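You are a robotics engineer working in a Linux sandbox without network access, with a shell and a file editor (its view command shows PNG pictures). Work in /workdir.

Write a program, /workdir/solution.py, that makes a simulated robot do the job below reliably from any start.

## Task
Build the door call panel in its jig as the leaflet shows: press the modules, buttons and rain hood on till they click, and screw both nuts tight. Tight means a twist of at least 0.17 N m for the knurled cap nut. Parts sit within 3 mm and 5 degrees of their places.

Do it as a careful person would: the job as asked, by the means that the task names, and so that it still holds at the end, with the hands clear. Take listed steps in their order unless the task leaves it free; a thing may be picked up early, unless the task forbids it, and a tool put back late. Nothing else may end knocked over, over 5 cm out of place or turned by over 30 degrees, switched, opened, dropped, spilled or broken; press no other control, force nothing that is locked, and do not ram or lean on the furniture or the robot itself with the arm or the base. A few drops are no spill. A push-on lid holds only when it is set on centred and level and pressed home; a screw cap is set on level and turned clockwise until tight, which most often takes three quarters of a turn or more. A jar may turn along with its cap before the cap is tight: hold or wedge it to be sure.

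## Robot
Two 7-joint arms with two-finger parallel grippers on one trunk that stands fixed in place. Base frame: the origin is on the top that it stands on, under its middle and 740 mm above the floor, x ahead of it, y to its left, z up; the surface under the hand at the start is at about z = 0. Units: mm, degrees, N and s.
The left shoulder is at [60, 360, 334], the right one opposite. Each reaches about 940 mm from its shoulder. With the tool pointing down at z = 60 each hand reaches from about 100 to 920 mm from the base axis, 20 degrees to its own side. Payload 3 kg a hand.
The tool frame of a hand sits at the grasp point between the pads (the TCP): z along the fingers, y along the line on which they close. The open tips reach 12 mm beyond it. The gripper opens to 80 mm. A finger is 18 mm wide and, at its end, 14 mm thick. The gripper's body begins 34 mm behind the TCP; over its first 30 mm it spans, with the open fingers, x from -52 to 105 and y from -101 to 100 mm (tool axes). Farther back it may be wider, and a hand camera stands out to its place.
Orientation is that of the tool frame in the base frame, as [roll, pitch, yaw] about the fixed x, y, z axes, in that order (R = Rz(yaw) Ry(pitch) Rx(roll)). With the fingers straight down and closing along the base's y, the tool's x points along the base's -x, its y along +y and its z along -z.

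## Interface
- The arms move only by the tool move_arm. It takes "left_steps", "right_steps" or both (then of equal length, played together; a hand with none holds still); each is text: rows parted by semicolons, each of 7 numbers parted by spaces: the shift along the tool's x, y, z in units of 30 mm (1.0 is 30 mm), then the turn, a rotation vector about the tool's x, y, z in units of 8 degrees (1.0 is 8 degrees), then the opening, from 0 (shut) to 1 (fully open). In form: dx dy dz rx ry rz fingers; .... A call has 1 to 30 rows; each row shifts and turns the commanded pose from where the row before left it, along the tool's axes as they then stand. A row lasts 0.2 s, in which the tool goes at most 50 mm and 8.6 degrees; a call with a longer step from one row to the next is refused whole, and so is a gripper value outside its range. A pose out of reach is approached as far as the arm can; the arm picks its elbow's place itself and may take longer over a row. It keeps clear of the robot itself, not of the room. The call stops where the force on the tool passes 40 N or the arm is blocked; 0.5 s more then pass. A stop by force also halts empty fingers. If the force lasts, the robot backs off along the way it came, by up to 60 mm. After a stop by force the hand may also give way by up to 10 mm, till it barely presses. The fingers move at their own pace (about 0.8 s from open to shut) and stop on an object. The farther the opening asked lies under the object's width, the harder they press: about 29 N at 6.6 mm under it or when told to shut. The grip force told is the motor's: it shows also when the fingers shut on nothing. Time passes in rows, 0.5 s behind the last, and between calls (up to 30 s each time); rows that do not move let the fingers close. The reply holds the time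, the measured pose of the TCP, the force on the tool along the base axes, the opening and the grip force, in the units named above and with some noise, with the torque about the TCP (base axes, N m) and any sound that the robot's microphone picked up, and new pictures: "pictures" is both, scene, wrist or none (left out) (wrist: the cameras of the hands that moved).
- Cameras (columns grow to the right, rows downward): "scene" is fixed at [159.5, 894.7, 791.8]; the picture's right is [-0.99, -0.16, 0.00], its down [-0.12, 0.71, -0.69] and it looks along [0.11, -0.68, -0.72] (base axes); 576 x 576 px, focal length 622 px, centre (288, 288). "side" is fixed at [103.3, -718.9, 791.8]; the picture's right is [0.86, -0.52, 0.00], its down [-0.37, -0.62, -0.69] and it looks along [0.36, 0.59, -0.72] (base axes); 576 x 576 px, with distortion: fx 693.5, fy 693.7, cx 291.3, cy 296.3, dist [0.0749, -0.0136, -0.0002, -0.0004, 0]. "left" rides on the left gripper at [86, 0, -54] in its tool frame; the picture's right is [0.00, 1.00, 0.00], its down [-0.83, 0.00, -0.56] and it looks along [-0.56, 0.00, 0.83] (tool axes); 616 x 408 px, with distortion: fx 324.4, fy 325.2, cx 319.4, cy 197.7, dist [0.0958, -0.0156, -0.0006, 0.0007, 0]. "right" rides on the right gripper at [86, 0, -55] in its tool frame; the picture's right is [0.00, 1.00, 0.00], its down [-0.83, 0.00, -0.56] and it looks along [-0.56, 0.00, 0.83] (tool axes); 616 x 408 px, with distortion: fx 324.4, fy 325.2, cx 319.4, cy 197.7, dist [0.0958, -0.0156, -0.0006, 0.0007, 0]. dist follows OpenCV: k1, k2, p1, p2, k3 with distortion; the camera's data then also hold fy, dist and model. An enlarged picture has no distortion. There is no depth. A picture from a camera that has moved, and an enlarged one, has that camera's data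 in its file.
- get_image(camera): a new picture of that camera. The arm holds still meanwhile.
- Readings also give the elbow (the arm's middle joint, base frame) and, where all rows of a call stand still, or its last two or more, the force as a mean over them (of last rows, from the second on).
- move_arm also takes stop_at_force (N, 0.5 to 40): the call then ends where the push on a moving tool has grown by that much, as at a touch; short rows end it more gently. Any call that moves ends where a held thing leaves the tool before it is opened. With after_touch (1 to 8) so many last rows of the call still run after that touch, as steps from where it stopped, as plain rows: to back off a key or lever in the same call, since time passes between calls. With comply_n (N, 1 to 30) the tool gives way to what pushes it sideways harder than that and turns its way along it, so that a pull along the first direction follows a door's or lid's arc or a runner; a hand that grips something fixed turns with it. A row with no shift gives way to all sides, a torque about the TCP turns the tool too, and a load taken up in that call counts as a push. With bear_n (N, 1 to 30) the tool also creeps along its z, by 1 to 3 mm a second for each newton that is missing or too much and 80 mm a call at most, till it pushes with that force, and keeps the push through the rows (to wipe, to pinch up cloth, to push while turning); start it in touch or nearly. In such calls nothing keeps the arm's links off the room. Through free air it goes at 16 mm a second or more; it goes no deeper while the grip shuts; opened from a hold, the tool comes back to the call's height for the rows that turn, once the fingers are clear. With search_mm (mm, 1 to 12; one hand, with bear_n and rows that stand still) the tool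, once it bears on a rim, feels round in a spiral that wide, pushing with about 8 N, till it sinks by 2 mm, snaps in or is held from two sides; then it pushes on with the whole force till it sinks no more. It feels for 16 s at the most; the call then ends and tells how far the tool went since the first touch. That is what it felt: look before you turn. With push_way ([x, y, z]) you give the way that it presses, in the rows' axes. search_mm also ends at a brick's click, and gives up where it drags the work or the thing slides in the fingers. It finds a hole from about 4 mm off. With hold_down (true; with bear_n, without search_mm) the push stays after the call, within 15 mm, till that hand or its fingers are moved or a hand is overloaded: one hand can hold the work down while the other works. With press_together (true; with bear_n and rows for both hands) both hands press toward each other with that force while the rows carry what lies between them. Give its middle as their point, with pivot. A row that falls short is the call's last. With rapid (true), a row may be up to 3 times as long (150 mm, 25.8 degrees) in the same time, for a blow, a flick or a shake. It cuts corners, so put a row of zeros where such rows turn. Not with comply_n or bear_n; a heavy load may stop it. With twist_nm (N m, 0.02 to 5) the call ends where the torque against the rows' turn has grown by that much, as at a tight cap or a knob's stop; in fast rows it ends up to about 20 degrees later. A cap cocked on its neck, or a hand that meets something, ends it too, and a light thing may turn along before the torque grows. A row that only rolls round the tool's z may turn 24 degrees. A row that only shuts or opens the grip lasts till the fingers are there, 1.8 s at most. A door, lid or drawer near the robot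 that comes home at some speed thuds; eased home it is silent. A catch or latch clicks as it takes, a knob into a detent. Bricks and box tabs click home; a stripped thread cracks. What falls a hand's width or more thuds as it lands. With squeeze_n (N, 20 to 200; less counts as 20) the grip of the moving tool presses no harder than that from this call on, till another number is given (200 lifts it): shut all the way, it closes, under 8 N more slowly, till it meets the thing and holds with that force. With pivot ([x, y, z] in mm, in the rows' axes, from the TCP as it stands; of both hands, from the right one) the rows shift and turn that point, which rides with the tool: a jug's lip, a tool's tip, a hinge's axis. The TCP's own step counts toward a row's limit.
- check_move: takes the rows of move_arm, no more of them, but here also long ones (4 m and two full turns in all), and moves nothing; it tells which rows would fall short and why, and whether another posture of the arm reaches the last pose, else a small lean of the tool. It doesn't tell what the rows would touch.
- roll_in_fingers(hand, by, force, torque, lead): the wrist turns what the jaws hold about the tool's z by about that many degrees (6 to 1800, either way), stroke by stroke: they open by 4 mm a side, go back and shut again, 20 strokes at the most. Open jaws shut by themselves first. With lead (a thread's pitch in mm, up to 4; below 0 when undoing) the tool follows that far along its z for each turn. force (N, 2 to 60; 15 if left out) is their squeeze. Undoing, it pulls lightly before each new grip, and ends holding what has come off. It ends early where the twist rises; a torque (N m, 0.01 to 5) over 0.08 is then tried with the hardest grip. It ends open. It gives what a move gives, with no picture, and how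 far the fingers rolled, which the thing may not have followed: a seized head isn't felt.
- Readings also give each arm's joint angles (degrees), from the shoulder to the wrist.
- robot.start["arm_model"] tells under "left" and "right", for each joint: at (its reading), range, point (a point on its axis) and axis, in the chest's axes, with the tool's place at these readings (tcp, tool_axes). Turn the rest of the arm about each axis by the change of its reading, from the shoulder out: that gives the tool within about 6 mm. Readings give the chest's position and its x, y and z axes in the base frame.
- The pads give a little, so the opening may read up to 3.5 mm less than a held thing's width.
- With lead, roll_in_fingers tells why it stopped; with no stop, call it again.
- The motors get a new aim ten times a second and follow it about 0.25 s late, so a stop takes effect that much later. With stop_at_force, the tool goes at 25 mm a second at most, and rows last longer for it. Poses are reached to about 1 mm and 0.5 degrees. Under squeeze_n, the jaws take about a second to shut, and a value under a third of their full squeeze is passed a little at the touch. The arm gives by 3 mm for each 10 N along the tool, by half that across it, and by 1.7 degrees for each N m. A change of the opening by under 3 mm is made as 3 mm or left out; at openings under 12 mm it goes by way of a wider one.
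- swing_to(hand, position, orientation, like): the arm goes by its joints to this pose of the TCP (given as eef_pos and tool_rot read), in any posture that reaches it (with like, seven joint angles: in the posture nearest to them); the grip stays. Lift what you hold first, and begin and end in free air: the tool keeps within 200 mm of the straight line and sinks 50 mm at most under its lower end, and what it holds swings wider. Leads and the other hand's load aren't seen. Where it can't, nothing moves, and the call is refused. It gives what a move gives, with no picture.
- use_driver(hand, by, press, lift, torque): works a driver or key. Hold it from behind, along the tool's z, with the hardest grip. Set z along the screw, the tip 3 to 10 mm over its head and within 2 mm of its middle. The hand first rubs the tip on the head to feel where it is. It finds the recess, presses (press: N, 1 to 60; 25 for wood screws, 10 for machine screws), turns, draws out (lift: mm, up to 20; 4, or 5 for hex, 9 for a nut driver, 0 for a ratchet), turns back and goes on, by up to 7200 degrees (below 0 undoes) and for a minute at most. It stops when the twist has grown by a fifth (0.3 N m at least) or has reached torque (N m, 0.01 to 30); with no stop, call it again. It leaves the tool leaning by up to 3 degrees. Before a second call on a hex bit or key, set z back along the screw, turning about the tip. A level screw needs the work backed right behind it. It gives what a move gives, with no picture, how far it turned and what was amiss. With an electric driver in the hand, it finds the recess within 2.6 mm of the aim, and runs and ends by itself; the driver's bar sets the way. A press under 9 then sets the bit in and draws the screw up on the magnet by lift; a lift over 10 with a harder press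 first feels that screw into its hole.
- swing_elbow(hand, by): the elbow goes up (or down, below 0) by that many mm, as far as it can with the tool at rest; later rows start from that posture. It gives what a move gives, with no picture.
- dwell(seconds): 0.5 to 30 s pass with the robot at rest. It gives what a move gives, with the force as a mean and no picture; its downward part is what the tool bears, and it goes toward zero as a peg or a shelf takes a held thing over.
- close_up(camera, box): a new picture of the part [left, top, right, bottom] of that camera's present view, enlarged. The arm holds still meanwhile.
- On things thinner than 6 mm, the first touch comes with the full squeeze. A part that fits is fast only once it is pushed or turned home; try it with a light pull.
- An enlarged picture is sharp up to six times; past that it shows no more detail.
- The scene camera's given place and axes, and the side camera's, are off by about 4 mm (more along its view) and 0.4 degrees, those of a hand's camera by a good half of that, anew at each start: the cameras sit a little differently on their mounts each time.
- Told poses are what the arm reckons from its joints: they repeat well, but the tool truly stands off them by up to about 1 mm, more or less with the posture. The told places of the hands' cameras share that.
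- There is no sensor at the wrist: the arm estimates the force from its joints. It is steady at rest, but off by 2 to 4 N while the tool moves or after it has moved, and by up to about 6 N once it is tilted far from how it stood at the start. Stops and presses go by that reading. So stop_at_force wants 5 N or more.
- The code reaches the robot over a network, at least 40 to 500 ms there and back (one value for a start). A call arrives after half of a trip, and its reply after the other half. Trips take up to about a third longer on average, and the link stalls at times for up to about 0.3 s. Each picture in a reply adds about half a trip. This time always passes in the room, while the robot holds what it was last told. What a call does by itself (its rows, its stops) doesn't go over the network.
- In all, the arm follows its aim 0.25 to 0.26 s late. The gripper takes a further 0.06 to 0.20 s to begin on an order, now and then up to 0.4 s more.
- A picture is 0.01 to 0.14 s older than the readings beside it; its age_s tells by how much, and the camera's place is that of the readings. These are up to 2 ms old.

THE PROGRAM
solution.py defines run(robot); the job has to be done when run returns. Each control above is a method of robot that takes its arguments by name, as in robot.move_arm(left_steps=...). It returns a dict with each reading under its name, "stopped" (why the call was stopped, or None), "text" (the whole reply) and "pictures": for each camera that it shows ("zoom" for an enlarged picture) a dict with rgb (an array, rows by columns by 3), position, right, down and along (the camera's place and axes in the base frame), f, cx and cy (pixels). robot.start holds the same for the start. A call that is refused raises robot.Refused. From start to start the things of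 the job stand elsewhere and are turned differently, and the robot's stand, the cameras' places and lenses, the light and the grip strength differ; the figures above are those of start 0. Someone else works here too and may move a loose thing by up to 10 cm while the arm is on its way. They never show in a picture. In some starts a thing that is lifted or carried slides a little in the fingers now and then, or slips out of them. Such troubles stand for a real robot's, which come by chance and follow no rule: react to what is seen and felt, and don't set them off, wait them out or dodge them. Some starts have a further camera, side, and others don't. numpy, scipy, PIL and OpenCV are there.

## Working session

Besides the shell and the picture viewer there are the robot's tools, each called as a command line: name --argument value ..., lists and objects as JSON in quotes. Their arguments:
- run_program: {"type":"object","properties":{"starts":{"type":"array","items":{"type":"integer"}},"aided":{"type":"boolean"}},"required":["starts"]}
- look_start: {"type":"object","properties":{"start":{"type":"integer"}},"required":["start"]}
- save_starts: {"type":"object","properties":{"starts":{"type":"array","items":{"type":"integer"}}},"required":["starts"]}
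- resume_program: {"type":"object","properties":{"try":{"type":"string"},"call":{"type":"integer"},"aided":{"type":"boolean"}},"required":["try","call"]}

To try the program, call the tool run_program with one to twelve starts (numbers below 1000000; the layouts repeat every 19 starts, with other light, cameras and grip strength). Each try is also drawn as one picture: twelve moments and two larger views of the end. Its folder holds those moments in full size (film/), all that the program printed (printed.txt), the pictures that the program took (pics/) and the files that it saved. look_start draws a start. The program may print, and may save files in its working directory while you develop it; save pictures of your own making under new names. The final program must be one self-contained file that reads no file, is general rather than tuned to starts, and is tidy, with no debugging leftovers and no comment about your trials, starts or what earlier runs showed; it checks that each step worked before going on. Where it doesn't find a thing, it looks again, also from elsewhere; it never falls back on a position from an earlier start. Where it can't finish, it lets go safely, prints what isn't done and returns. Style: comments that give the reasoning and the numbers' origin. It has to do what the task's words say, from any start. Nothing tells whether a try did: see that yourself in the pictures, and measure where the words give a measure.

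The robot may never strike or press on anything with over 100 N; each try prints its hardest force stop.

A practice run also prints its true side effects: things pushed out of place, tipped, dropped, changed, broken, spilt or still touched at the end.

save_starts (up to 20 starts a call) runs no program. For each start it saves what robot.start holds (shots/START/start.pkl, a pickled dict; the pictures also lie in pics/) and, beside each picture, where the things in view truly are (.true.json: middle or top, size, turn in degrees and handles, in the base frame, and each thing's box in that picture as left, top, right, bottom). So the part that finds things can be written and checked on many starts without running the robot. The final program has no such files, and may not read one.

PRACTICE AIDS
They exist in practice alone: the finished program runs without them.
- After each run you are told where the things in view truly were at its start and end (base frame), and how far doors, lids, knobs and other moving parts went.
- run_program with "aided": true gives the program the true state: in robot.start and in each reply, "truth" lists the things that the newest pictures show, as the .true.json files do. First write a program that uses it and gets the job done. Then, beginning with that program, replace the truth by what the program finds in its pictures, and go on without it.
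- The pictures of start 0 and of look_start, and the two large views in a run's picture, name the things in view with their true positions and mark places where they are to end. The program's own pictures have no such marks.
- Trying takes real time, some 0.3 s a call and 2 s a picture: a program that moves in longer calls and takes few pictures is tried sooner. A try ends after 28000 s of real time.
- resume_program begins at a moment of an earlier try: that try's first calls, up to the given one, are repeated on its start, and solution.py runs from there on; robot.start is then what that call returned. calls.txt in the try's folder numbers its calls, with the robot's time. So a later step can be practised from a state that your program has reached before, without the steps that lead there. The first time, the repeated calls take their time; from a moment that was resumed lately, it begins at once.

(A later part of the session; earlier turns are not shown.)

```bash
cd /workdir; ls; ls runs | tail -5; wc -l src/*.py tools/dbg.py; cat runs/027_start18/log.txt | cut -c1-220 | head -80
```

```text
pics
runs
shots
solution.py
src
src_old
start0
tools
view
024_start1024
024_start1025
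025_start4
026_start13
027_start18
   73 src/10_geometry.py
  314 src/20_shapes.py
   48 src/25_colour.py
  194 src/30_fit.py
  126 src/35_search.py
  128 src/50_chain.py
  128 src/55_room.py
  265 src/60_arm.py
  199 src/65_grasp.py
  123 src/68_finder.py
  262 src/70_job.py
   73 tools/dbg.py
 1933 total
  11   21.1   fit fit_mount panel sup 0.94 by [0.19 1.00 0.05 -0.01 0.01 0.00] 
  30   52.7   fit fit_mount panel sup 0.92 by [-2.63 1.85 -2.65 -0.01 -0.04 -0.07] 
  37   61.4   fit chart_mat leaflet sup 0.74 by [-1.48 -2.08 2.26 -0.10 0.08 0.71] 668.5 22.9 2.3 -0.1 -0.1 -93.3
  37   61.4   identify 497 0.31 jig 315.4 158.8 -0.1 0.0 -0.0 -27.7 
  37   61.4   identify 1135 0.82 jig 256.0 49.2 -1.6 -0.0 0.1 -90.1 
  37   61.4   identify 772 0.34 jig 319.1 -55.0 -0.3 -0.0 -0.0 20.4 
  37   61.4   identify 1252 0.83 jig 249.8 48.6 -1.6 -0.1 -0.1 -89.8 
  37   61.4   identify 412 0.35 backplate 712.2 581.1 0.0 0.0 -0.0 -128.8 
  37   61.4   identify 773 0.73 backplate 344.8 41.8 0.3 -0.1 0.1 -95.4 
  37   61.4   identify 656 0.37 backplate 339.2 -94.3 -0.3 -0.0 0.0 -81.9 
  37   61.4   identify 863 0.74 backplate 340.7 39.0 0.2 -0.1 -0.2 -95.5 
  37   61.4   identify 385 0.59 board 324.0 328.6 0.7 -0.0 0.0 -51.2 
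  37   61.4   identify 547 0.68 board 322.8 329.5 0.6 0.0 0.0 -51.0 
  37   61.4   identify 590 0.20 board 563.9 -157.7 0.4 0.1 0.1 -35.8 
  37   61.4   identify 641 0.49 board 315.3 327.4 1.0 -0.0 0.2 -50.6 
  37   61.4   identify 245 0.41 fascia 453.1 203.9 0.3 0.0 0.1 105.9 
  37   61.4   identify 406 0.91 fascia 457.0 90.2 0.1 -0.0 0.0 -88.7 
  37   61.4   identify 590 0.39 fascia 341.8 -195.6 0.1 -0.0 -0.0 -84.3 
  37   61.4   identify 569 0.90 fascia 450.6 89.2 -1.0 0.0 0.0 -88.6 
  43   70.3   identify 49 0.79 speaker 358.7 -208.7 0.1 -0.0 0.0 -119.8 | 0.54 camera
  44   70.3   identify 49 0.69 blue 428.6 -203.0 9.2 2.6 90.0 100.3 | 0.47 camera
  45   70.3   identify 49 0.77 nut 274.8 -227.8 0.0 -0.0 0.0 -97.5 | 0.41 yellow
  46   70.3   identify 49 0.75 reader 484.1 -111.3 0.1 -0.0 0.0 -38.5 | 0.42 blue
  47   70.3   identify 49 0.84 red 470.4 -190.4 9.1 -133.2 90.0 -154.9 | 0.57 camera
  48   70.3   identify 49 0.71 camera 456.1 -261.3 0.0 -0.0 -0.0 -162.0 | 0.41 hood
  49   70.3   identify 49 0.76 green 177.9 -90.0 9.2 159.1 90.0 -62.5 | 0.52 camera
  50   70.3   identify 130 0.78 hood 66.2 -213.7 0.6 0.1 -0.0 42.4 | 0.42 camera
  51   70.3   identify 49 0.39 blue 65.1 0.1 0.1 -0.0 -0.0 74.0 | 0.39 hood
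  52   70.3   identify 49 0.45 nut -10.8 -52.4 11.5 -169.5 90.0 90.5 | 0.37 speaker
  53   70.3   identify 49 0.36 nut 9.4 80.1 11.5 -0.4 90.0 -121.2 | 0.30 blue
  54   70.3   identify 49 0.39 nut -35.6 -269.4 11.5 174.8 90.0 95.0 | 0.31 yellow
  60   89.0   identify 49 0.81 nut 355.0 -432.1 -0.1 0.0 -0.0 17.7 | 0.40 hood
  61   89.0   identify 49 0.81 yellow 418.6 -341.3 9.1 120.9 90.0 168.4 | 0.62 camera
  61   89.0 PLAN backplate cpu 14 left cost 0.8 w 48 lean 0/0 G -0.0 0.0 16.0 180.0 0.0 180.0 -> seat
  77  121.8   fit view_seat panel sup 0.33 by [-1.67 -2.20 0.16 -0.02 -0.00 0.03] 248.2 46.4 -1.4 -0.1 -0.1 -89.8
  80  124.5   confirm backplate score 0.41 by [5.32 2.49 -0.45 0.09 -0.00 -0.22] 346.0 41.5 -0.3 -0.1 -0.1 -95.8
  80  124.5 TROUBLE the backplate is not where it was
  97  162.7   identify 342 0.63 backplate 340.9 39.4 0.2 0.1 0.0 -95.7 
  97  162.7 PLAN backplate cpu 15 right cost 0.8 w 48 lean 0/0 G -0.0 0.0 16.0 180.0 0.0 0.0 -> seat
 107  178.2   fit view_seat panel sup 0.44 by [0.83 0.39 2.30 0.02 0.00 -0.54] 249.0 46.8 0.9 -0.1 -0.1 -90.3
 113  186.5   confirm backplate score 0.51 by [0.80 0.16 -0.35 0.00 0.05 0.25] 341.7 39.6 -0.2 0.0 0.0 -95.5
 117  194.3     grip r z 16.0 F [-0.1, 0.5, -1.3] M [-0.13, -0.01, 0.22] o 47.7 37.9 
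 124  203.8   fit view_load backplate sup 0.88 by [-0.92 -0.10 0.22 0.13 0.01 -0.00] 
 127  210.9     touch r z 33.8 F [-1.7, -0.5, -2.8] M [0.05, -0.31, 0.08] o 47.7 37.8 STOP
 127  210.9   lower 6.68 off [-0.56 0.05 6.68 -0.02 0.02 -0.17]
 129  212.4   fit view_load backplate sup 0.87 by [-0.04 -0.01 0.01 0.03 -0.01 -0.01] 
 132  219.3     touch r z 33.8 F [0.8, -1.4, -1.7] M [0.33, 0.02, 0.13] o 47.7 37.8 STOP
 132  219.3   lower 6.67 off [0.24 0.29 6.67 0.09 -0.01 0.34]
 133  226.8     insert r z 25.6 F [1.2, 1.1, -3.2] M [0.19, -0.11, 0.22] o 47.8 38.0 STOP the right tool went since the first touch: [5.6, 1.5, -8.3] stopped in row 4 (right hand): it sank and bears again, or is held fro
 136  229.4   fit view_seat panel sup 0.38 by [-0.01 1.14 -0.60 -0.01 -0.01 -0.46] 249.0 48.0 0.3 -0.0 -0.1 -90.8
 136  229.4   fit check_seat backplate sup 0.74 by [3.18 0.51 -0.62 0.09 0.05 1.06] 252.2 48.5 9.7 -0.1 -0.0 -89.7
 136  229.4 TROUBLE the backplate does not sit on its seat
 144  242.5   identify 143 0.42 backplate -33.1 -50.8 24.0 90.2 0.0 23.8 
 144  242.5 PLAN backplate cpu 16
 144  242.5 TROUBLE no way is found to move the backplate
 149  251.6   identify 153 0.42 backplate -32.6 -32.7 24.0 90.0 0.0 -6.1 
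 154  260.4   identify 98 0.44 backplate -49.6 -19.3 24.0 90.0 -0.0 -23.3 
 154  260.4 PLAN backplate cpu 17
 154  260.4 TROUBLE no way is found to move the backplate
 159  269.4   identify 148 0.42 backplate 5.3 -51.8 24.0 -90.0 0.0 7.0 
 164  278.2   identify 100 0.45 backplate -40.0 -25.4 24.0 90.0 -0.0 -19.4 
 164  278.2 PLAN backplate cpu 18
 164  278.2 TROUBLE no way is found to move the backplate
 169  287.1   identify 150 0.42 backplate -35.5 -35.0 24.0 90.0 0.0 -0.2 
 174  296.1   identify 93 0.43 backplate -37.3 -26.4 24.0 90.0 0.0 -19.2 
 174  296.1 PLAN backplate cpu 19
 174  296.1 TROUBLE no way is found to move the backplate
 179  305.6   identify 149 0.41 backplate -34.7 -34.6 24.0 90.0 -0.0 -0.9 
 184  315.1   identify 91 0.44 backplate -41.7 -24.8 24.0 90.0 0.0 -19.4 
 184  315.1 PLAN backplate cpu 20
 184  315.1 TROUBLE no way is found to move the backplate
 189  324.7   identify 149 0.40 backplate 2.5 -46.1 24.0 -90.0 0.0 10.6 
 194  334.1   identify 84 0.44 backplate -38.5 -26.3 24.0 90.2 -0.0 -18.3 
 194  334.1 PLAN backplate cpu 21
 194  334.1 TROUBLE no way is found to move the backplate
 199  343.8   identify 164 0.47 backplate -72.1 -42.5 43.0 -180.0 -0.0 -89.8 
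 199  343.8 PLAN backplate cpu 26
 199  343.8 TROUBLE no way is found to move the backplate
 204  356.6   identify 127 0.40 backplate 5.7 -49.7 24.0 -90.0 -0.0 12.5 
 209  365.4   identify 105 0.43 backplate -40.5 -25.2 24.0 90.0 -0.0 -19.1 
```

```bash
cd /workdir; cat src/70_job.py
```

```text
# ---------------------------------------------------------------------------------------------
# The job
# ---------------------------------------------------------------------------------------------

# The leaflet's steps: each part, its place along the panel and its height over the table.
STEPS = [('backplate', 0, 10), ('board', 0, 20),
         *[(kind, x, 21.6) for kind, (x, *_) in MODULES.items()],
         ('fascia', 0, 26), ('nut', -STUD_X, 45.5), ('nut', STUD_X, 45.5), ('hood', -117.5, 36.5)]
CLICKING = (*MODULES, 'hood')
SQUEEZE = 40        # N; enough to press a part home, and a nut slips in it before its thread suffers
THREAD = 6.5        # mm that a nut goes down its stud, at 1 mm a turn


class Job:
    def __init__(self, robot):
        self.jig, self.parts = Thing('jig'), [Thing(*step) for step in STEPS]
        self.room = Room([self.jig, *self.parts])
        self.arms = left, right = [Arm(robot, name, self.room) for name in ('left', 'right')]
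        left.other, right.other = right, left
        self.finder, self.planner = Finder(self.room, self.arms), Planner(self.room, self.arms)

    # -- the panel --

    @property
    def built(self):
        """The parts that are on so far; they shift together within the jig's play."""
        return [part for part in self.parts if part.fitted] or [self.jig]

    def seat(self, part):
        base = self.built[0]
        return base.pose @ inverse(base.seat) @ part.seat

    def view_seat(self, arm, part):
        """Take a picture round a part's seat, and measure in it where the panel stands."""
        corners = box_corners(part.shape.bounds + [[[-45, 45], [-15, 15], [0, 0]]])
        view = arm.look(apply(self.seat(part), corners))
        built = self.built
        panel = joined([(t.shape, inverse(built[0].pose) @ t.pose) for t in built])
        pose, support = fit_pose(panel, built[0].pose, [view], [1.2, 1.2, 0.7, 0.05, 0.05, 0.3])
        if support < 0.3:
            raise Trouble('the panel does not look as it should')
        change = pose @ inverse(built[0].pose)
        for thing in built:
            thing.pose = change @ thing.pose
        return view

    # -- carrying --

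    def approach(self, arm, tool):
        self.planner.at = arm, tool
        arm.hover(tool)

    def pick(self, part, move):
        arm, shape = move.arm, part.shape
        arm.grip(move.width + JAW_ROOM)
        self.approach(arm, part.pose @ move.grasp)
        view = arm.look(apply(part.pose, box_corners(shape.bounds + (-12, 12))))
        score, pose = confirm(view, shape, part.pose)
        if score < SEEN:
            raise Trouble(f'the {part.kind} is not where it was')
        part.pose, tool = pose, pose @ move.grasp
        arm.move(shift(z=arm.aim[2, 3] - tool[2, 3]) @ tool)
        if arm.touch(tool, 12) and arm.aim[2, 3] > tool[2, 3] + 2:
            raise Trouble(f'the hand met something over the {part.kind}')
        arm.grip(0, squeeze_n=SQUEEZE)
        if not -3.5 < arm.read('opening') - move.width < 1.5:
            arm.grip(max(arm.read('opening'), move.width) + JAW_ROOM)
            raise Trouble(f'the fingers did not close on the {part.kind} as planned')
        arm.load = Load(part, inverse(pose) @ arm.aim, move.width)
        part.lose()
        arm.rise(arm.aim)
        return pose

    def view_load(self, arm):
        """Measure how the part sits in the fingers: the pads leave it free in their own plane."""
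        part, grasp, _ = arm.load
        corners = apply(arm.pose @ inverse(grasp), box_corners(part.shape.bounds + (-8, 8)))
        view = arm.look(corners)
        pose, support = fit_pose(part.shape, view.tool @ inverse(grasp), [view],
                                 [2, 0.3, 2, 0.7, 3, 0.7], view.tool)
        if support < 0.3:
            raise Trouble(f'the {part.kind} does not show in the fingers as it should')
        arm.load = arm.load._replace(grasp=inverse(pose) @ view.tool)

    def lower(self, arm, target):
        """Lower the load to a pose till it touches; gives how far over that it stopped."""
        self.view_load(arm)
        tool = target @ arm.load.grasp
        arm.move(shift(z=max(arm.aim[2, 3] - tool[2, 3], 40)) @ tool)
        arm.touch(shift(z=-6) @ tool, 36)
        return arm.pose[2, 3] - tool[2, 3]

    def release(self, arm, pose):
        part, _, width = arm.load
        arm.load = None
        arm.grip(width + JAW_ROOM)
        part.pose, part.score = pose, SEEN
        arm.rise(arm.aim)

    def lay_down(self, arm, target, result):
        self.approach(arm, target @ arm.load.grasp)
        if self.lower(arm, target) > 4:
            raise Trouble('something lies in the way on the table')
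        self.release(arm, result)

    # -- fitting --

    def insert(self, arm, target):
        """Bring the load down onto its seat. On a rim it would stop 4 mm and more too high."""
        part = arm.load.thing
        allowed = THREAD + 3 if part.kind == 'nut' else 2.8
        for attempt in range(3):
            height = self.lower(arm, target)
            if height > allowed and attempt:
                arm.move(rest=4, bear_n=8, search_mm=3, push_way=list(-arm.aim[2, :3]))
                height = (arm.pose @ inverse(arm.load.grasp))[2, 3] - target[2, 3]
            if height <= allowed:
                return True
            arm.rise(target @ arm.load.grasp)
            if part.kind == 'camera' and part.tries < 3:
                break
        return False

    def free_turn(self, arm, stud, way):
        """The poses through which the hand can turn about a stud, clockwise or back."""
        q, poses = arm.joints, []
        for angle in range(10, 170, 10):
            tool = screwed(stud, way * angle) @ arm.aim
            q, reached = arm.chain.solve(tool[None], q, free=True)
            if not reached[0] or arm.chain.slack(q)[0] < 4 or arm.self_gap(q)[0] < 0:
                break
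            poses.append(tool)
        while poses and not arm.can(*poses):
            poses = poses[:-2]
        return poses

    def screw(self, arm, stud, grasp):
        """Turn the nut down stroke by stroke, till it has stopped the hand twice running."""
        load, turns, stops = arm.load, 0.0, 0
        while turns < THREAD + 2 and stops < 2:
            start, poses = arm.aim, self.free_turn(arm, stud, 1)
            if not poses and turns:
                raise Trouble('the hand has no room to turn the nut')
            # A millimetre too deep gives the 3 N that make the thread catch.
            stopped = arm.move(*[shift(z=-1 - i / 36) @ T for i, T in enumerate(poses)], twist_nm=0.35)
            stroke = apart(start, arm.pose)[1] / 360
            turns += stroke
            stops = stops + 1 if stopped and turns > THREAD - 1.5 else 0
            arm.load = None
            arm.grip(load.width + JAW_ROOM)
            if stops < 2:
                # The next grip is the planned one, centred on the nut where it now stands.
                yaw = heading(arm.aim[:3, 1]) - heading((stud @ grasp)[:3, 1])
                arm.move(stud @ shift(z=max(THREAD - 0.5 - turns, 0)) @ turn(z=yaw) @ grasp)
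                arm.move(*self.free_turn(arm, stud, -1))
                arm.grip(0, squeeze_n=SQUEEZE)
            arm.load = load._replace(width=load.width * (stops < 2))
        arm.load = load
        return stops == 2

    def check_seat(self, arm, part, target):
        """Measure a part that was just let go; it counts as fitted where it lies on its seat."""
        offset = inverse(self.seat(part)) @ target
        view = self.view_seat(arm, part)
        target = self.seat(part) @ offset
        tilt = 120 / part.shape.size.max()
        pose, support = fit_pose(part.shape, target, [view], [1, 1, 1, tilt, tilt, tilt])
        miss = np.linalg.norm(apply(pose, part.shape.corners) - apply(target, part.shape.corners), axis=1).max()
        if support < 0.3 or miss > 3:
            raise Trouble(f'the {part.kind} does not sit on its seat')
        part.pose, part.fitted = pose if part is self.parts[0] else target, True

    def fit(self, part, move):
        """Take a part to its seat and fix it there."""
        arm, symmetry = move.arm, inverse(self.seat(part)) @ move.target
        # The arm's errors change with its posture, so the seat is measured in the one that counts.
        arm.grip(move.width + JAW_ROOM)
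        self.approach(arm, move.target @ move.grasp)
        self.view_seat(arm, part)
        target = self.seat(part) @ symmetry
        self.origin = self.pick(part, move)
        self.approach(arm, target @ arm.load.grasp)
        arm.sounds = ''
        if not self.insert(arm, target):
            if part.kind == 'camera':
                # Its top is square but its socket is oblong, so it may be a quarter turn off.
                arm.load = arm.load._replace(grasp=turn(z=-90) @ arm.load.grasp)
                self.origin = self.origin @ turn(z=90)
            raise Trouble(f'the {part.kind} does not go onto its seat')
        if part.kind in CLICKING:
            # Push fits take up to 25 N, and the arm gives by 9 mm under 30 N.
            arm.move(shift(z=-16) @ arm.aim, step=1.5, stop_at_force=30)
        done = self.screw(arm, target, move.grasp) if part.kind == 'nut' else True
        self.release(arm, target)
        self.check_seat(arm, part, target)

    # -- the whole --

    def recover(self, part):
        """Put back what is held, and lift the hands clear."""
        self.planner.failures.append(self.planner.at)
        for arm in self.arms:
            if arm.load:
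                with contextlib.suppress(Trouble):
                    arm.rise(arm.aim)
                    self.lay_down(arm, self.origin, self.origin)
                    return
            if arm.load:
                arm.touch(shift(z=-arm.aim[2, 3]) @ arm.aim, 0)
                self.release(arm, arm.pose @ inverse(arm.load.grasp))
            if arm.aim[2, 3] < 90:
                arm.rise(arm.aim)
        if part.pose is not None:
            part.lose()

    def advance(self, part):
        """Make one move with a part: to its seat, or to a spot for a new grip."""
        move = self.planner.plan(part, self.seat(part))
        if move.arm is None:
            raise Trouble(f'no way is found to move the {part.kind}')
        if move.result is None:
            part.tries += 1
            self.fit(part, move)
        else:
            self.origin = self.pick(part, move)
            self.lay_down(move.arm, move.target, move.result)

    def work(self):
        for arm in self.arms:
            # The leaflet stands 265 mm high, from x = 500 on.
            up = shift(z=420 - arm.aim[2, 3]) @ arm.aim
            arm.move(shift(z=np.clip(350 - arm.aim[2, 3], 0, 100)) @ arm.aim,
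                     shift(x=min(0, 520 - up[0, 3])) @ up)
        self.finder.survey()
        if self.jig.pose is None and not self.finder.seek(self.jig):
            raise Trouble('the jig is not found')
        self.jig.fitted = True
        for part in self.parts:
            for _ in range(14):
                if part.pose is None and not self.finder.seek(part):
                    raise Trouble(f'the {part.kind} is not found')
                try:
                    self.advance(part)
                except Trouble as trouble:
                    print(f'Trying again: {trouble}.')
                    self.recover(part)
                if part.fitted:
                    break
            else:
                raise Trouble(f'the {part.kind} could not be fitted')


def run(robot):
    job = Job(robot)
    try:
        job.work()
    except Trouble as trouble:
        print(f'Giving up: {trouble}.')
    left = [part.kind for part in job.parts if not part.fitted]
    print(f'Not done: {", ".join(left)}.' if left else 'The panel is built.')
```

```bash
cd /workdir; cat src/10_geometry.py src/20_shapes.py src/25_colour.py
```

```text
import collections
import contextlib
import functools
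import itertools
import math

import cv2
import numpy as np
from scipy import ndimage
from scipy.spatial import ConvexHull, cKDTree
from scipy.spatial.distance import cdist
from scipy.spatial.transform import Rotation


# ---------------------------------------------------------------------------------------------
# Poses: 4 x 4 matrices, in mm and degrees
# ---------------------------------------------------------------------------------------------

def shift(x=0.0, y=0.0, z=0.0):
    T = np.eye(4)
    T[:3, 3] = x, y, z
    return T


def turn(x=0.0, y=0.0, z=0.0):
    """The turn by a rotation vector."""
    T = np.eye(4)
    T[:3, :3] = Rotation.from_rotvec([x, y, z], degrees=True).as_matrix()
    return T


def inverse(T):
    U = np.eye(4)
    U[:3, :3] = T[:3, :3].T
    U[:3, 3] = -T[:3, :3].T @ T[:3, 3]
    return U


def apply(T, points):
    return np.asarray(points, float) @ T[:3, :3].T + T[:3, 3]


def rotvec(T):
    return Rotation.from_matrix(T[:3, :3]).as_rotvec(degrees=True)


def nudge(T, step, centre=None):
    """T shifted by step[:3] and turned by step[3:] about a centre, both along the base axes."""
    centre = T[:3, 3] if centre is None else centre
    return shift(*(centre + step[:3])) @ turn(*step[3:]) @ shift(*-centre) @ T


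def difference(A, B):
    """The nudge that takes pose A to pose B."""
    return np.r_[B[:3, 3] - A[:3, 3], rotvec(B @ inverse(A))]


def apart(A, B):
    """Distance and angle between two poses."""
    step = difference(A, B)
    return norm(step[:3]), norm(step[3:])


def norm(v):
    return float(np.linalg.norm(v))


def heading(v):
    return math.degrees(math.atan2(v[1], v[0]))


def on_table(x, y, yaw):
    return shift(x, y, 0) @ turn(z=yaw)


# ---------------------------------------------------------------------------------------------
# Shapes of the things, measured in calibrated close-ups from several sides. x runs along the
# panel from its orange end, z = 0 is each thing's underside.
# ---------------------------------------------------------------------------------------------

# How each paint looks from above, once a picture is balanced so that the mat looks as given.
PAINTS = {
    'mat': (68, 102, 133), 'cream': (186, 179, 157), 'paper': (178, 173, 162),
    'white': (193, 190, 184), 'grey': (113, 113, 113), 'steel': (94, 100, 110),
    'black': (36, 36, 36), 'orange': (185, 95, 45), 'pcb': (25, 70, 38), 'brass': (150, 112, 22),
    'red': (160, 32, 32), 'yellow': (194, 155, 30), 'green': (35, 105, 52), 'blue': (30, 68, 142),
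}


def rectangle(x0, x1, y0, y1, z):
    return [(x0, y0, z), (x1, y0, z), (x1, y1, z), (x0, y1, z)]


def circle(x, y, r, z, n=20):
    return [(x + r * math.cos(a), y + r * math.sin(a), z) for a in np.arange(n) * 2 * math.pi / n]


class Shape:
    """Coloured convex solids, and the lines that show on them as edges in a picture."""

    def __init__(self):
        self.solids, self.lines, self.pinches = [], [], []
        self.symmetries = [np.eye(4)]

    def solid(self, colour, corners):
        self.solids.append((colour, np.array(corners, float)))

    def line(self, *points):
        self.lines += [np.array(pair, float) for pair in zip(points, points[1:])]

    def loop(self, points):
        self.line(*points, points[0])

    def box(self, colour, x0, x1, y0, y1, z0, z1, chamfer=0.0, edges='top sides'):
        """A box with its top edges chamfered; `edges` names those that show well."""
        (x0, x1), (y0, y1), c = sorted((x0, x1)), sorted((y0, y1)), chamfer
        foot, rim = rectangle(x0, x1, y0, y1, z0), rectangle(x0, x1, y0, y1, z1 - c)
        top = rectangle(x0 + c, x1 - c, y0 + c, y1 - c, z1)
        self.solid(colour, foot + rim + top)
        if 'top' in edges:
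            self.loop(rim)
            if c:
                self.loop(top)
        if 'foot' in edges:
            self.loop(foot)
        if 'sides' in edges:
            for pair in zip(foot, rim):
                self.line(*pair)

    def peg(self, colour, x, y, r, z0, z1):
        self.solid(colour, circle(x, y, r, z0, 12) + circle(x, y, r, z1, 12))

    def pinch(self, axis, x0, x1, y0, y1, z0, z1, offsets=(0,), cost=0.0):
        """A block that the jaws can close on along an axis, at its middle or so far beside it."""
        self.pinches.append((axis, np.array([[x0, y0, z0], [x1, y1, z1]]), offsets, cost))

    def finish(self, spacing):
        """Sample the lines and the faces, and keep each solid as its planes for ray casting."""
        points, tangents, owners = [], [], []
        for i, (a, b) in enumerate(self.lines):
            n = max(1, round(norm(b - a) / spacing))
            points += list(a + np.outer((np.arange(n) + 0.5) / n, b - a))
            tangents += [(b - a) / norm(b - a)] * n
            owners += [i] * n
        self.points, self.tangents, self.owners = map(np.array, (points, tangents, owners))
        hulls = [ConvexHull(corners) for _, corners in self.solids]
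        self.planes = [np.unique(hull.equations.round(6), axis=0) for hull in hulls]
        self.corners = np.vstack([corners for _, corners in self.solids])
        self.bounds = np.column_stack([self.corners.min(0), self.corners.max(0)])[None]
        self.middle, self.size = self.bounds[0].mean(1), np.ptp(self.corners, axis=0)
        self.is_long = self.size[0] > 200

        rng, rows = np.random.default_rng(0), []
        for (paint, corners), hull in zip(self.solids, hulls):
            faces = corners[hull.simplices]
            areas = np.linalg.norm(np.cross(*(faces[:, 1:] - faces[:, :1]).swapaxes(0, 1)), axis=1) / 2
            i = np.searchsorted(areas.cumsum(), np.arange(0, hull.area - 1e-6, 3 * spacing ** 2))
            spots = (rng.dirichlet([1, 1, 1], len(i))[..., None] * faces[i]).sum(1)
            rows.append(np.c_[spots, hull.equations[i, :3], [list(PAINTS).index(paint)] * len(i)])
        rows = rng.permutation(np.vstack(rows))      # so that any first few are a fair sample
        for planes in self.planes:
            outside = rows[:, :3] + 0.2 * rows[:, 3:6]
            rows = rows[(outside @ planes[:, :3].T + planes[:, 3]).max(1) > 0]
        self.skin, self.normals, self.paints = rows[:, :3], rows[:, 3:6], rows[:, 6].astype(int)
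        self.bulk = np.vstack([self.skin, self.corners, self.points])
        return self

    def rests(self):
        """The ways to lie on the table, upright first, each with the middle over the origin."""
        rests = []
        for R in (np.eye(4), turn(y=90), turn(y=-90), turn(x=90), turn(x=-90), turn(x=180)):
            if not any(np.allclose((R @ S)[2], T[2] * [1, 1, 1, 0])
                       for S in self.symmetries for T in rests):
                x, y, _ = apply(R, self.middle)
                rests.append(shift(-x, -y, -apply(R, self.corners)[:, 2].min()) @ R)
        return rests

    def hides(self, eye, points):
        """Which points a solid covers, seen from the eye (both in the shape's own frame)."""
        hidden = np.zeros(len(points), bool)
        for planes in self.planes:
            # The solids are shrunk a little, so that none hides its own edges.
            height = planes[:, :3] @ eye + planes[:, 3] + 0.08
            rate = (points - eye) @ planes[:, :3].T
            t = -height / np.where(np.abs(rate) < 1e-9, 1e-9, rate)
            enter = np.where(rate < -1e-9, t, 0).max(1)
            hidden |= enter < np.where(rate >= -1e-9, t, 1).min(1).clip(max=1)
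        return hidden


def joined(items):
    """One shape for the edges of several (shape, pose) that move together."""
    s = Shape()
    s.points = np.vstack([apply(T, shape.points) for shape, T in items])
    s.tangents = np.vstack([shape.tangents @ T[:3, :3].T for shape, T in items])
    s.planes = [planes @ inverse(T) for shape, T in items for planes in shape.planes]
    s.middle = s.points.mean(0)
    return s


# Per module: its place along the panel, its length, its colour, and the length of its header.
MODULES = {
    'camera': (-98.5, 30, 'black', 12),
    'speaker': (-60.5, 36, 'grey', 16),
    'red': (-8.5, 18, 'red', 20),
    'yellow': (13.5, 18, 'yellow', 20),
    'green': (35.5, 18, 'green', 20),
    'blue': (57.5, 18, 'blue', 20),
    'reader': (92.5, 40, 'white', 22),
}
STUD_X = 129.5
BLOCK_X = -29.5


def jig_shape():
    s = Shape()
    s.box('cream', -170.5, 170.5, -42.3, 42.3, 0, 10, 1.2, edges='')
    for a in (-1, 1):
        s.line((-168, 42.3 * a, 8.4), (168, 42.3 * a, 8.4))
        s.line((170.5 * a, -40, 8.4), (170.5 * a, 40, 8.4))
        profile = [(0, 10), (0, 15), (3, 18), (8, 18), (8, 10)]     # a stop, with its lead-in
        ends = [[((142.8 + d) * a, y, z) for d, z in profile] for y in (-18, 18)]
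        s.solid('cream' if a > 0 else 'orange', ends[0] + ends[1])
        s.loop([ends[0][2], ends[0][3], ends[1][3], ends[1][2]])
        if a < 0:
            s.loop(rectangle(-142.8, -150.8, -18, 18, 10))
            s.line(ends[0][1], ends[1][1])
        for b in (-1, 1):
            ends = [[(x * a, (24.8 + d) * b, z) for d, z in profile] for x in (80, 115.2)]
            s.solid('cream', ends[0] + ends[1])
            s.line(ends[0][2], ends[0][3], ends[1][3], ends[1][2])
            s.line(ends[0][1], ends[1][1])
            s.loop(circle(160.5 * a, 32.3 * b, 4.4, 10.5, 8))
    s.loop(circle(84.5, 0, 3.8, 13.5, 12))
    return s.finish(2.0)


def backplate_shape():
    s = Shape()
    s.box('grey', -142, 142, -24, 24, 0, 4, edges='')
    for a in (-1, 1):
        s.box('grey' if a > 0 else 'orange', 121 * a, 142 * a, -24, 24, 4, 16, edges='top')
        profile = [(0, 4), (0, 14.8), (1.2, 16), (3, 16), (3, 4)]     # a wall, with its lead-in
        s.solid('grey', [(x, (21 + d) * a, z) for d, z in profile for x in (-121, 121)])
        s.solid('grey', [((118 + d) * a, y, z) for d, z in profile for y in (-21, 21)])
        s.box('grey', -118, 118, 17 * a, 21 * a, 4, 10, edges='')
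        for y, z in ((24, 16), (17, 10), (17, 4)):
            s.line((-118, y * a, z), (118, y * a, z))
        s.peg('grey', STUD_X * a, 0, 3, 16, 43)
        s.loop(circle(STUD_X * a, 0, 2, 43, 8))
    s.loop(rectangle(-119.2, 119.2, -22.2, 22.2, 16))
    s.loop(rectangle(-118, 118, -21, 21, 14.8))
    s.loop(circle(84.5, 0, 6, 4))
    s.line((BLOCK_X - 3, 21, 15), (BLOCK_X - 3, 17.7, 15), (BLOCK_X + 3, 17.7, 15),
           (BLOCK_X + 3, 21, 15))
    s.pinch('y', -142, 142, -24, 24, 0, 16, (0, -20, 20, -40, 40, -60, 60))
    return s.finish(2.0)


def board_shape():
    s = Shape()
    s.box('pcb', -117.5, 117.5, -20.5, 20.5, 0, 1.6, edges='')
    for z in (0, 1.6):
        s.line((BLOCK_X + 4, 17, z), (BLOCK_X + 4, 20.5, z), (117.5, 20.5, z), (117.5, -20.5, z),
               (-117.5, -20.5, z), (-117.5, 20.5, z), (BLOCK_X - 4, 20.5, z), (BLOCK_X - 4, 17, z))
    s.box('orange', BLOCK_X - 6, BLOCK_X + 6, -14, 14, 1.6, 16.6, edges='top foot sides')
    for x, _, colour, length in MODULES.values():
        s.box(colour, x - 3.5, x + 3.5, -length / 2, length / 2, 1.6, 7.1, 1.5, 'top foot')
    s.pinch('y', BLOCK_X - 6, BLOCK_X + 6, -14, 14, 1.6, 16.6)
    s.pinch('x', BLOCK_X - 6, BLOCK_X + 6, -14, 14, 1.6, 16.6, cost=1.0)
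    return s.finish(2.0)


def fascia_shape():
    s = Shape()
    bars = [-118]
    for x, length, _, _ in MODULES.values():
        window = [x - length / 2 - 0.75, x + length / 2 + 0.75]
        s.loop(rectangle(*window, -15.75, 15.75, 19.5))
        bars += window
    for x0, x1 in zip(bars[::2], bars[1::2] + [118]):
        s.box('steel', x0, x1, -15.75, 15.75, 17, 19.5, edges='')
    for a in (-1, 1):
        s.box('steel', -142, 142, 21.5 * a, 24 * a, 0, 17, edges='')
        s.box('steel', -118, 118, 15.75 * a, 24 * a, 17, 19.5, edges='')
        s.box('steel', 118 * a, 142 * a, -24, 24, 0, 19.5, edges='top')
        s.line((-118, 24 * a, 19.5), (118, 24 * a, 19.5))
        s.line((-142, 24 * a, 17), (142, 24 * a, 17))
        s.loop(circle(STUD_X * a, 0, 3.6, 19.5, 16))
    s.pinch('y', -142, 142, -24, 24, 0, 19.5, (0, -20, 20, -40, 40, -60, 60))
    return s.finish(2.0)


def module_shape(name):
    _, length, colour, _ = MODULES[name]
    s, a = Shape(), length / 2
    s.symmetries.append(turn(z=180))
    s.box('black', -a, a, -15, 15, 0, 6, edges='top foot sides')
    s.box('pcb', -a, a, -15, 15, 6, 7.6, edges='top')
    s.box(colour, -a, a, -15, 15, 7.6, 25, 1.5)
    if name == 'camera':
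        for r in (9, 11.5):
            s.loop(circle(0, 0, r, 25.5, 24))
    elif name == 'speaker':
        for i in range(-3, 4):
            half = 10.5 - abs(i)
            s.loop(rectangle(4.2 * i - 0.9, 4.2 * i + 0.9, -half, half, 25))
    elif name == 'reader':
        for r in (3, 4, 6.5, 7.5, 10.2, 11.2):
            s.loop(circle(0, 0, r, 25, 24))
    else:
        s.loop(circle(0, 0, 6.2, 25.3))
        for b in (-1, 1):
            s.loop(rectangle(-5.5, 5.5, 9.5 * b, 11.3 * b, 25))
        s.loop(rectangle(-4.8, 4.8, -11.3, 11.3, 0))
    s.pinch('y', -a, a, -15, 15, 0, 23.5, (0, -a / 3, a / 3))
    s.pinch('x', -a, a, -15, 15, 0, 23.5, (0, -7, 7, -13, 13), cost=0.3)
    s.pinch('z', -a, a, -14, 14, 0, 25, (0, -5, 5), cost=0.6)
    return s.finish(1.2)


def nut_shape():
    s = Shape()
    s.symmetries = [turn(z=a) for a in range(0, 360, 30)]
    s.solid('brass', circle(0, 0, 11.5, 0) + circle(0, 0, 11.5, 11.5) + circle(0, 0, 10, 13))
    for r, z in ((3, 0), (11.6, 0), (11.6, 11.5), (10, 13)):
        s.loop(circle(0, 0, r, z, 30))
    s.pinch('y', -5, 5, -11.3, 11.3, 0, 12)
    return s.finish(1.2)


def hood_shape():
    s = Shape()
    s.box('black', -27.5, -24.5, -27.5, 27.5, 0, 33, edges='')
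    for z in (0, 33):
        s.line((-24.5, -24.5, z), (-24.5, 24.5, z))
        s.line((-27.5, -27.5, z), (-27.5, 27.5, z))
    for a in (-1, 1):
        profile = [(-27.5, 0), (27.5, 0), (27.5, 18), (2.5, 33), (-27.5, 33)]
        s.solid('black', [(x, y * a, z) for x, z in profile for y in (24.5, 27.5)])
        s.loop([(x, 27.5 * a, z) for x, z in profile])
        s.line(*[(max(x, -24.5), 24.5 * a, z) for x, z in profile])
        s.box('black', -24.5, 25.5, 20.5 * a, 24.5 * a, 9, 12, edges='')
        for z in (9, 12):
            s.line((-24.5, 20.5 * a, z), (25.5, 20.5 * a, z), (25.5, 24.5 * a, z))
        for z in (0, 18):
            s.line((27.5, 24.5 * a, z), (27.5, 27.5 * a, z))
        s.pinch('y', -20, 6, 26 * a - 1.5, 26 * a + 1.5, 12, 33, (0, -7, 7), cost=2.5)
    s.pinch('y', -27.5, 14, -27.5, 27.5, 0, 33, (0, -10, 10))
    s.pinch('x', -27.5, -24.5, -20, 20, 12, 33, (0, -8, 8), cost=2.0)
    return s.finish(1.5)


def leaflet_shape():
    """A sheet that leans back at 60 degrees on its base plate; it faces -y."""
    s = Shape()
    ends = [[(x, 56.5, 265), (x, -96.5, 1), (x, 96.5, 1)] for x in (-210, 210)]
    s.solid('paper', ends[0] + ends[1])
    s.line(*ends[0])
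    s.line(*ends[1])
    s.line(ends[0][1], ends[1][1])
    return s.finish(6.0)


def fingers_shape(gap):
    """The two fingers in the tool frame, with the straight edges of their black pads."""
    s = Shape()
    for side in (-1, 1):
        def at(x, y, z):
            return x, side * (gap / 2 + y), z
        s.solid('black', [at(x, y, z) for x in (-7.6, 9) for y in (0, 14.3) for z in (-6, 9.5)])
        s.solid('white', [at(x, y, z) for x in (-10, 10) for y, z in (
            (8.5, -6.1), (16, -6.1), (16, -34), (27, -34))])
        s.line(at(9, 9.45, 8), at(9, 9.45, -4.5))
        s.line(at(9, 14.3, 8), at(9, 14.3, -4.5))
        s.line(at(9, 1.5, 9.5), at(9, 13.5, 9.5))
        s.line(at(-7.6, 1.5, -6), at(-7.6, 7, -6))
        s.line(at(-5, 8, -6), at(7, 8, -6))
    return s.finish(1.0)


SHAPES = {'jig': jig_shape(), 'backplate': backplate_shape(), 'board': board_shape(),
          'fascia': fascia_shape(), 'nut': nut_shape(), 'hood': hood_shape(),
          'leaflet': leaflet_shape(),
          **{name: module_shape(name) for name in MODULES}}


# ---------------------------------------------------------------------------------------------
# Colours
# ---------------------------------------------------------------------------------------------

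LEVEL = 4      # grey levels per cell of the colour table


def colour_table():
    """Per colour cell and paint: 1 if no paint explains the colour better, down to 0.

    Each paint is drawn many times as a picture may show it: shaded, under glare, and tinted.
    """
    rng, n, cells = np.random.default_rng(0), 60000, 256 // LEVEL
    densities = []
    for name, colour in PAINTS.items():
        side = rng.random(n) < 0.4
        shade = np.where(side, rng.uniform(0.3, 1.1, n), rng.normal(1, 0.12, n))
        glare, tint = rng.exponential(35, n), rng.normal(1, 0.025, (n, 3))
        if name == 'mat':       # dull and level
            glare /= 3
        else:                   # side faces catch the mat's blue
            tint += np.outer(side * rng.random(n) * (1.1 - shade), [-0.3, 0, 0.3])
        if name == 'brass':     # a metal mirrors the lamp in its own colour
            shade, glare = np.exp(rng.uniform(-1.6, 2, n)), glare / 2
        white = rng.uniform(210, 255, (n, 1))     # where the camera clips, after balancing
        rgb = np.minimum(np.hypot(np.outer(shade, colour), glare[:, None]), white) * tint
        counts = np.histogramdd(rgb.clip(0, 255), cells, [(0, 256)] * 3)[0]
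        densities.append(ndimage.gaussian_filter(counts / n, 3 / LEVEL))
    densities = np.stack(densities, -1).astype(np.float32)
    return np.sqrt(densities / (densities.max(-1, keepdims=True) + 2e-5))


COLOUR_TABLE = colour_table()


def mat_colour(rgb):
    """The usual colour of the mat in a picture; the wall is of a much deeper blue."""
    pixels = cv2.blur(rgb, (5, 5)).reshape(-1, 3)
    redness = pixels[:, 0] / (pixels[:, 2] + 1.0)
    return np.median(pixels[(redness > 0.25) & (redness < 0.74)], axis=0)


def paint_maps(rgb, mat):
    """Rows x columns x paints: how well each pixel fits each paint."""
    balanced = rgb * (PAINTS['mat'] / mat)
    return COLOUR_TABLE[tuple((balanced.clip(0, 255) // LEVEL).astype(int).transpose(2, 0, 1))]
```

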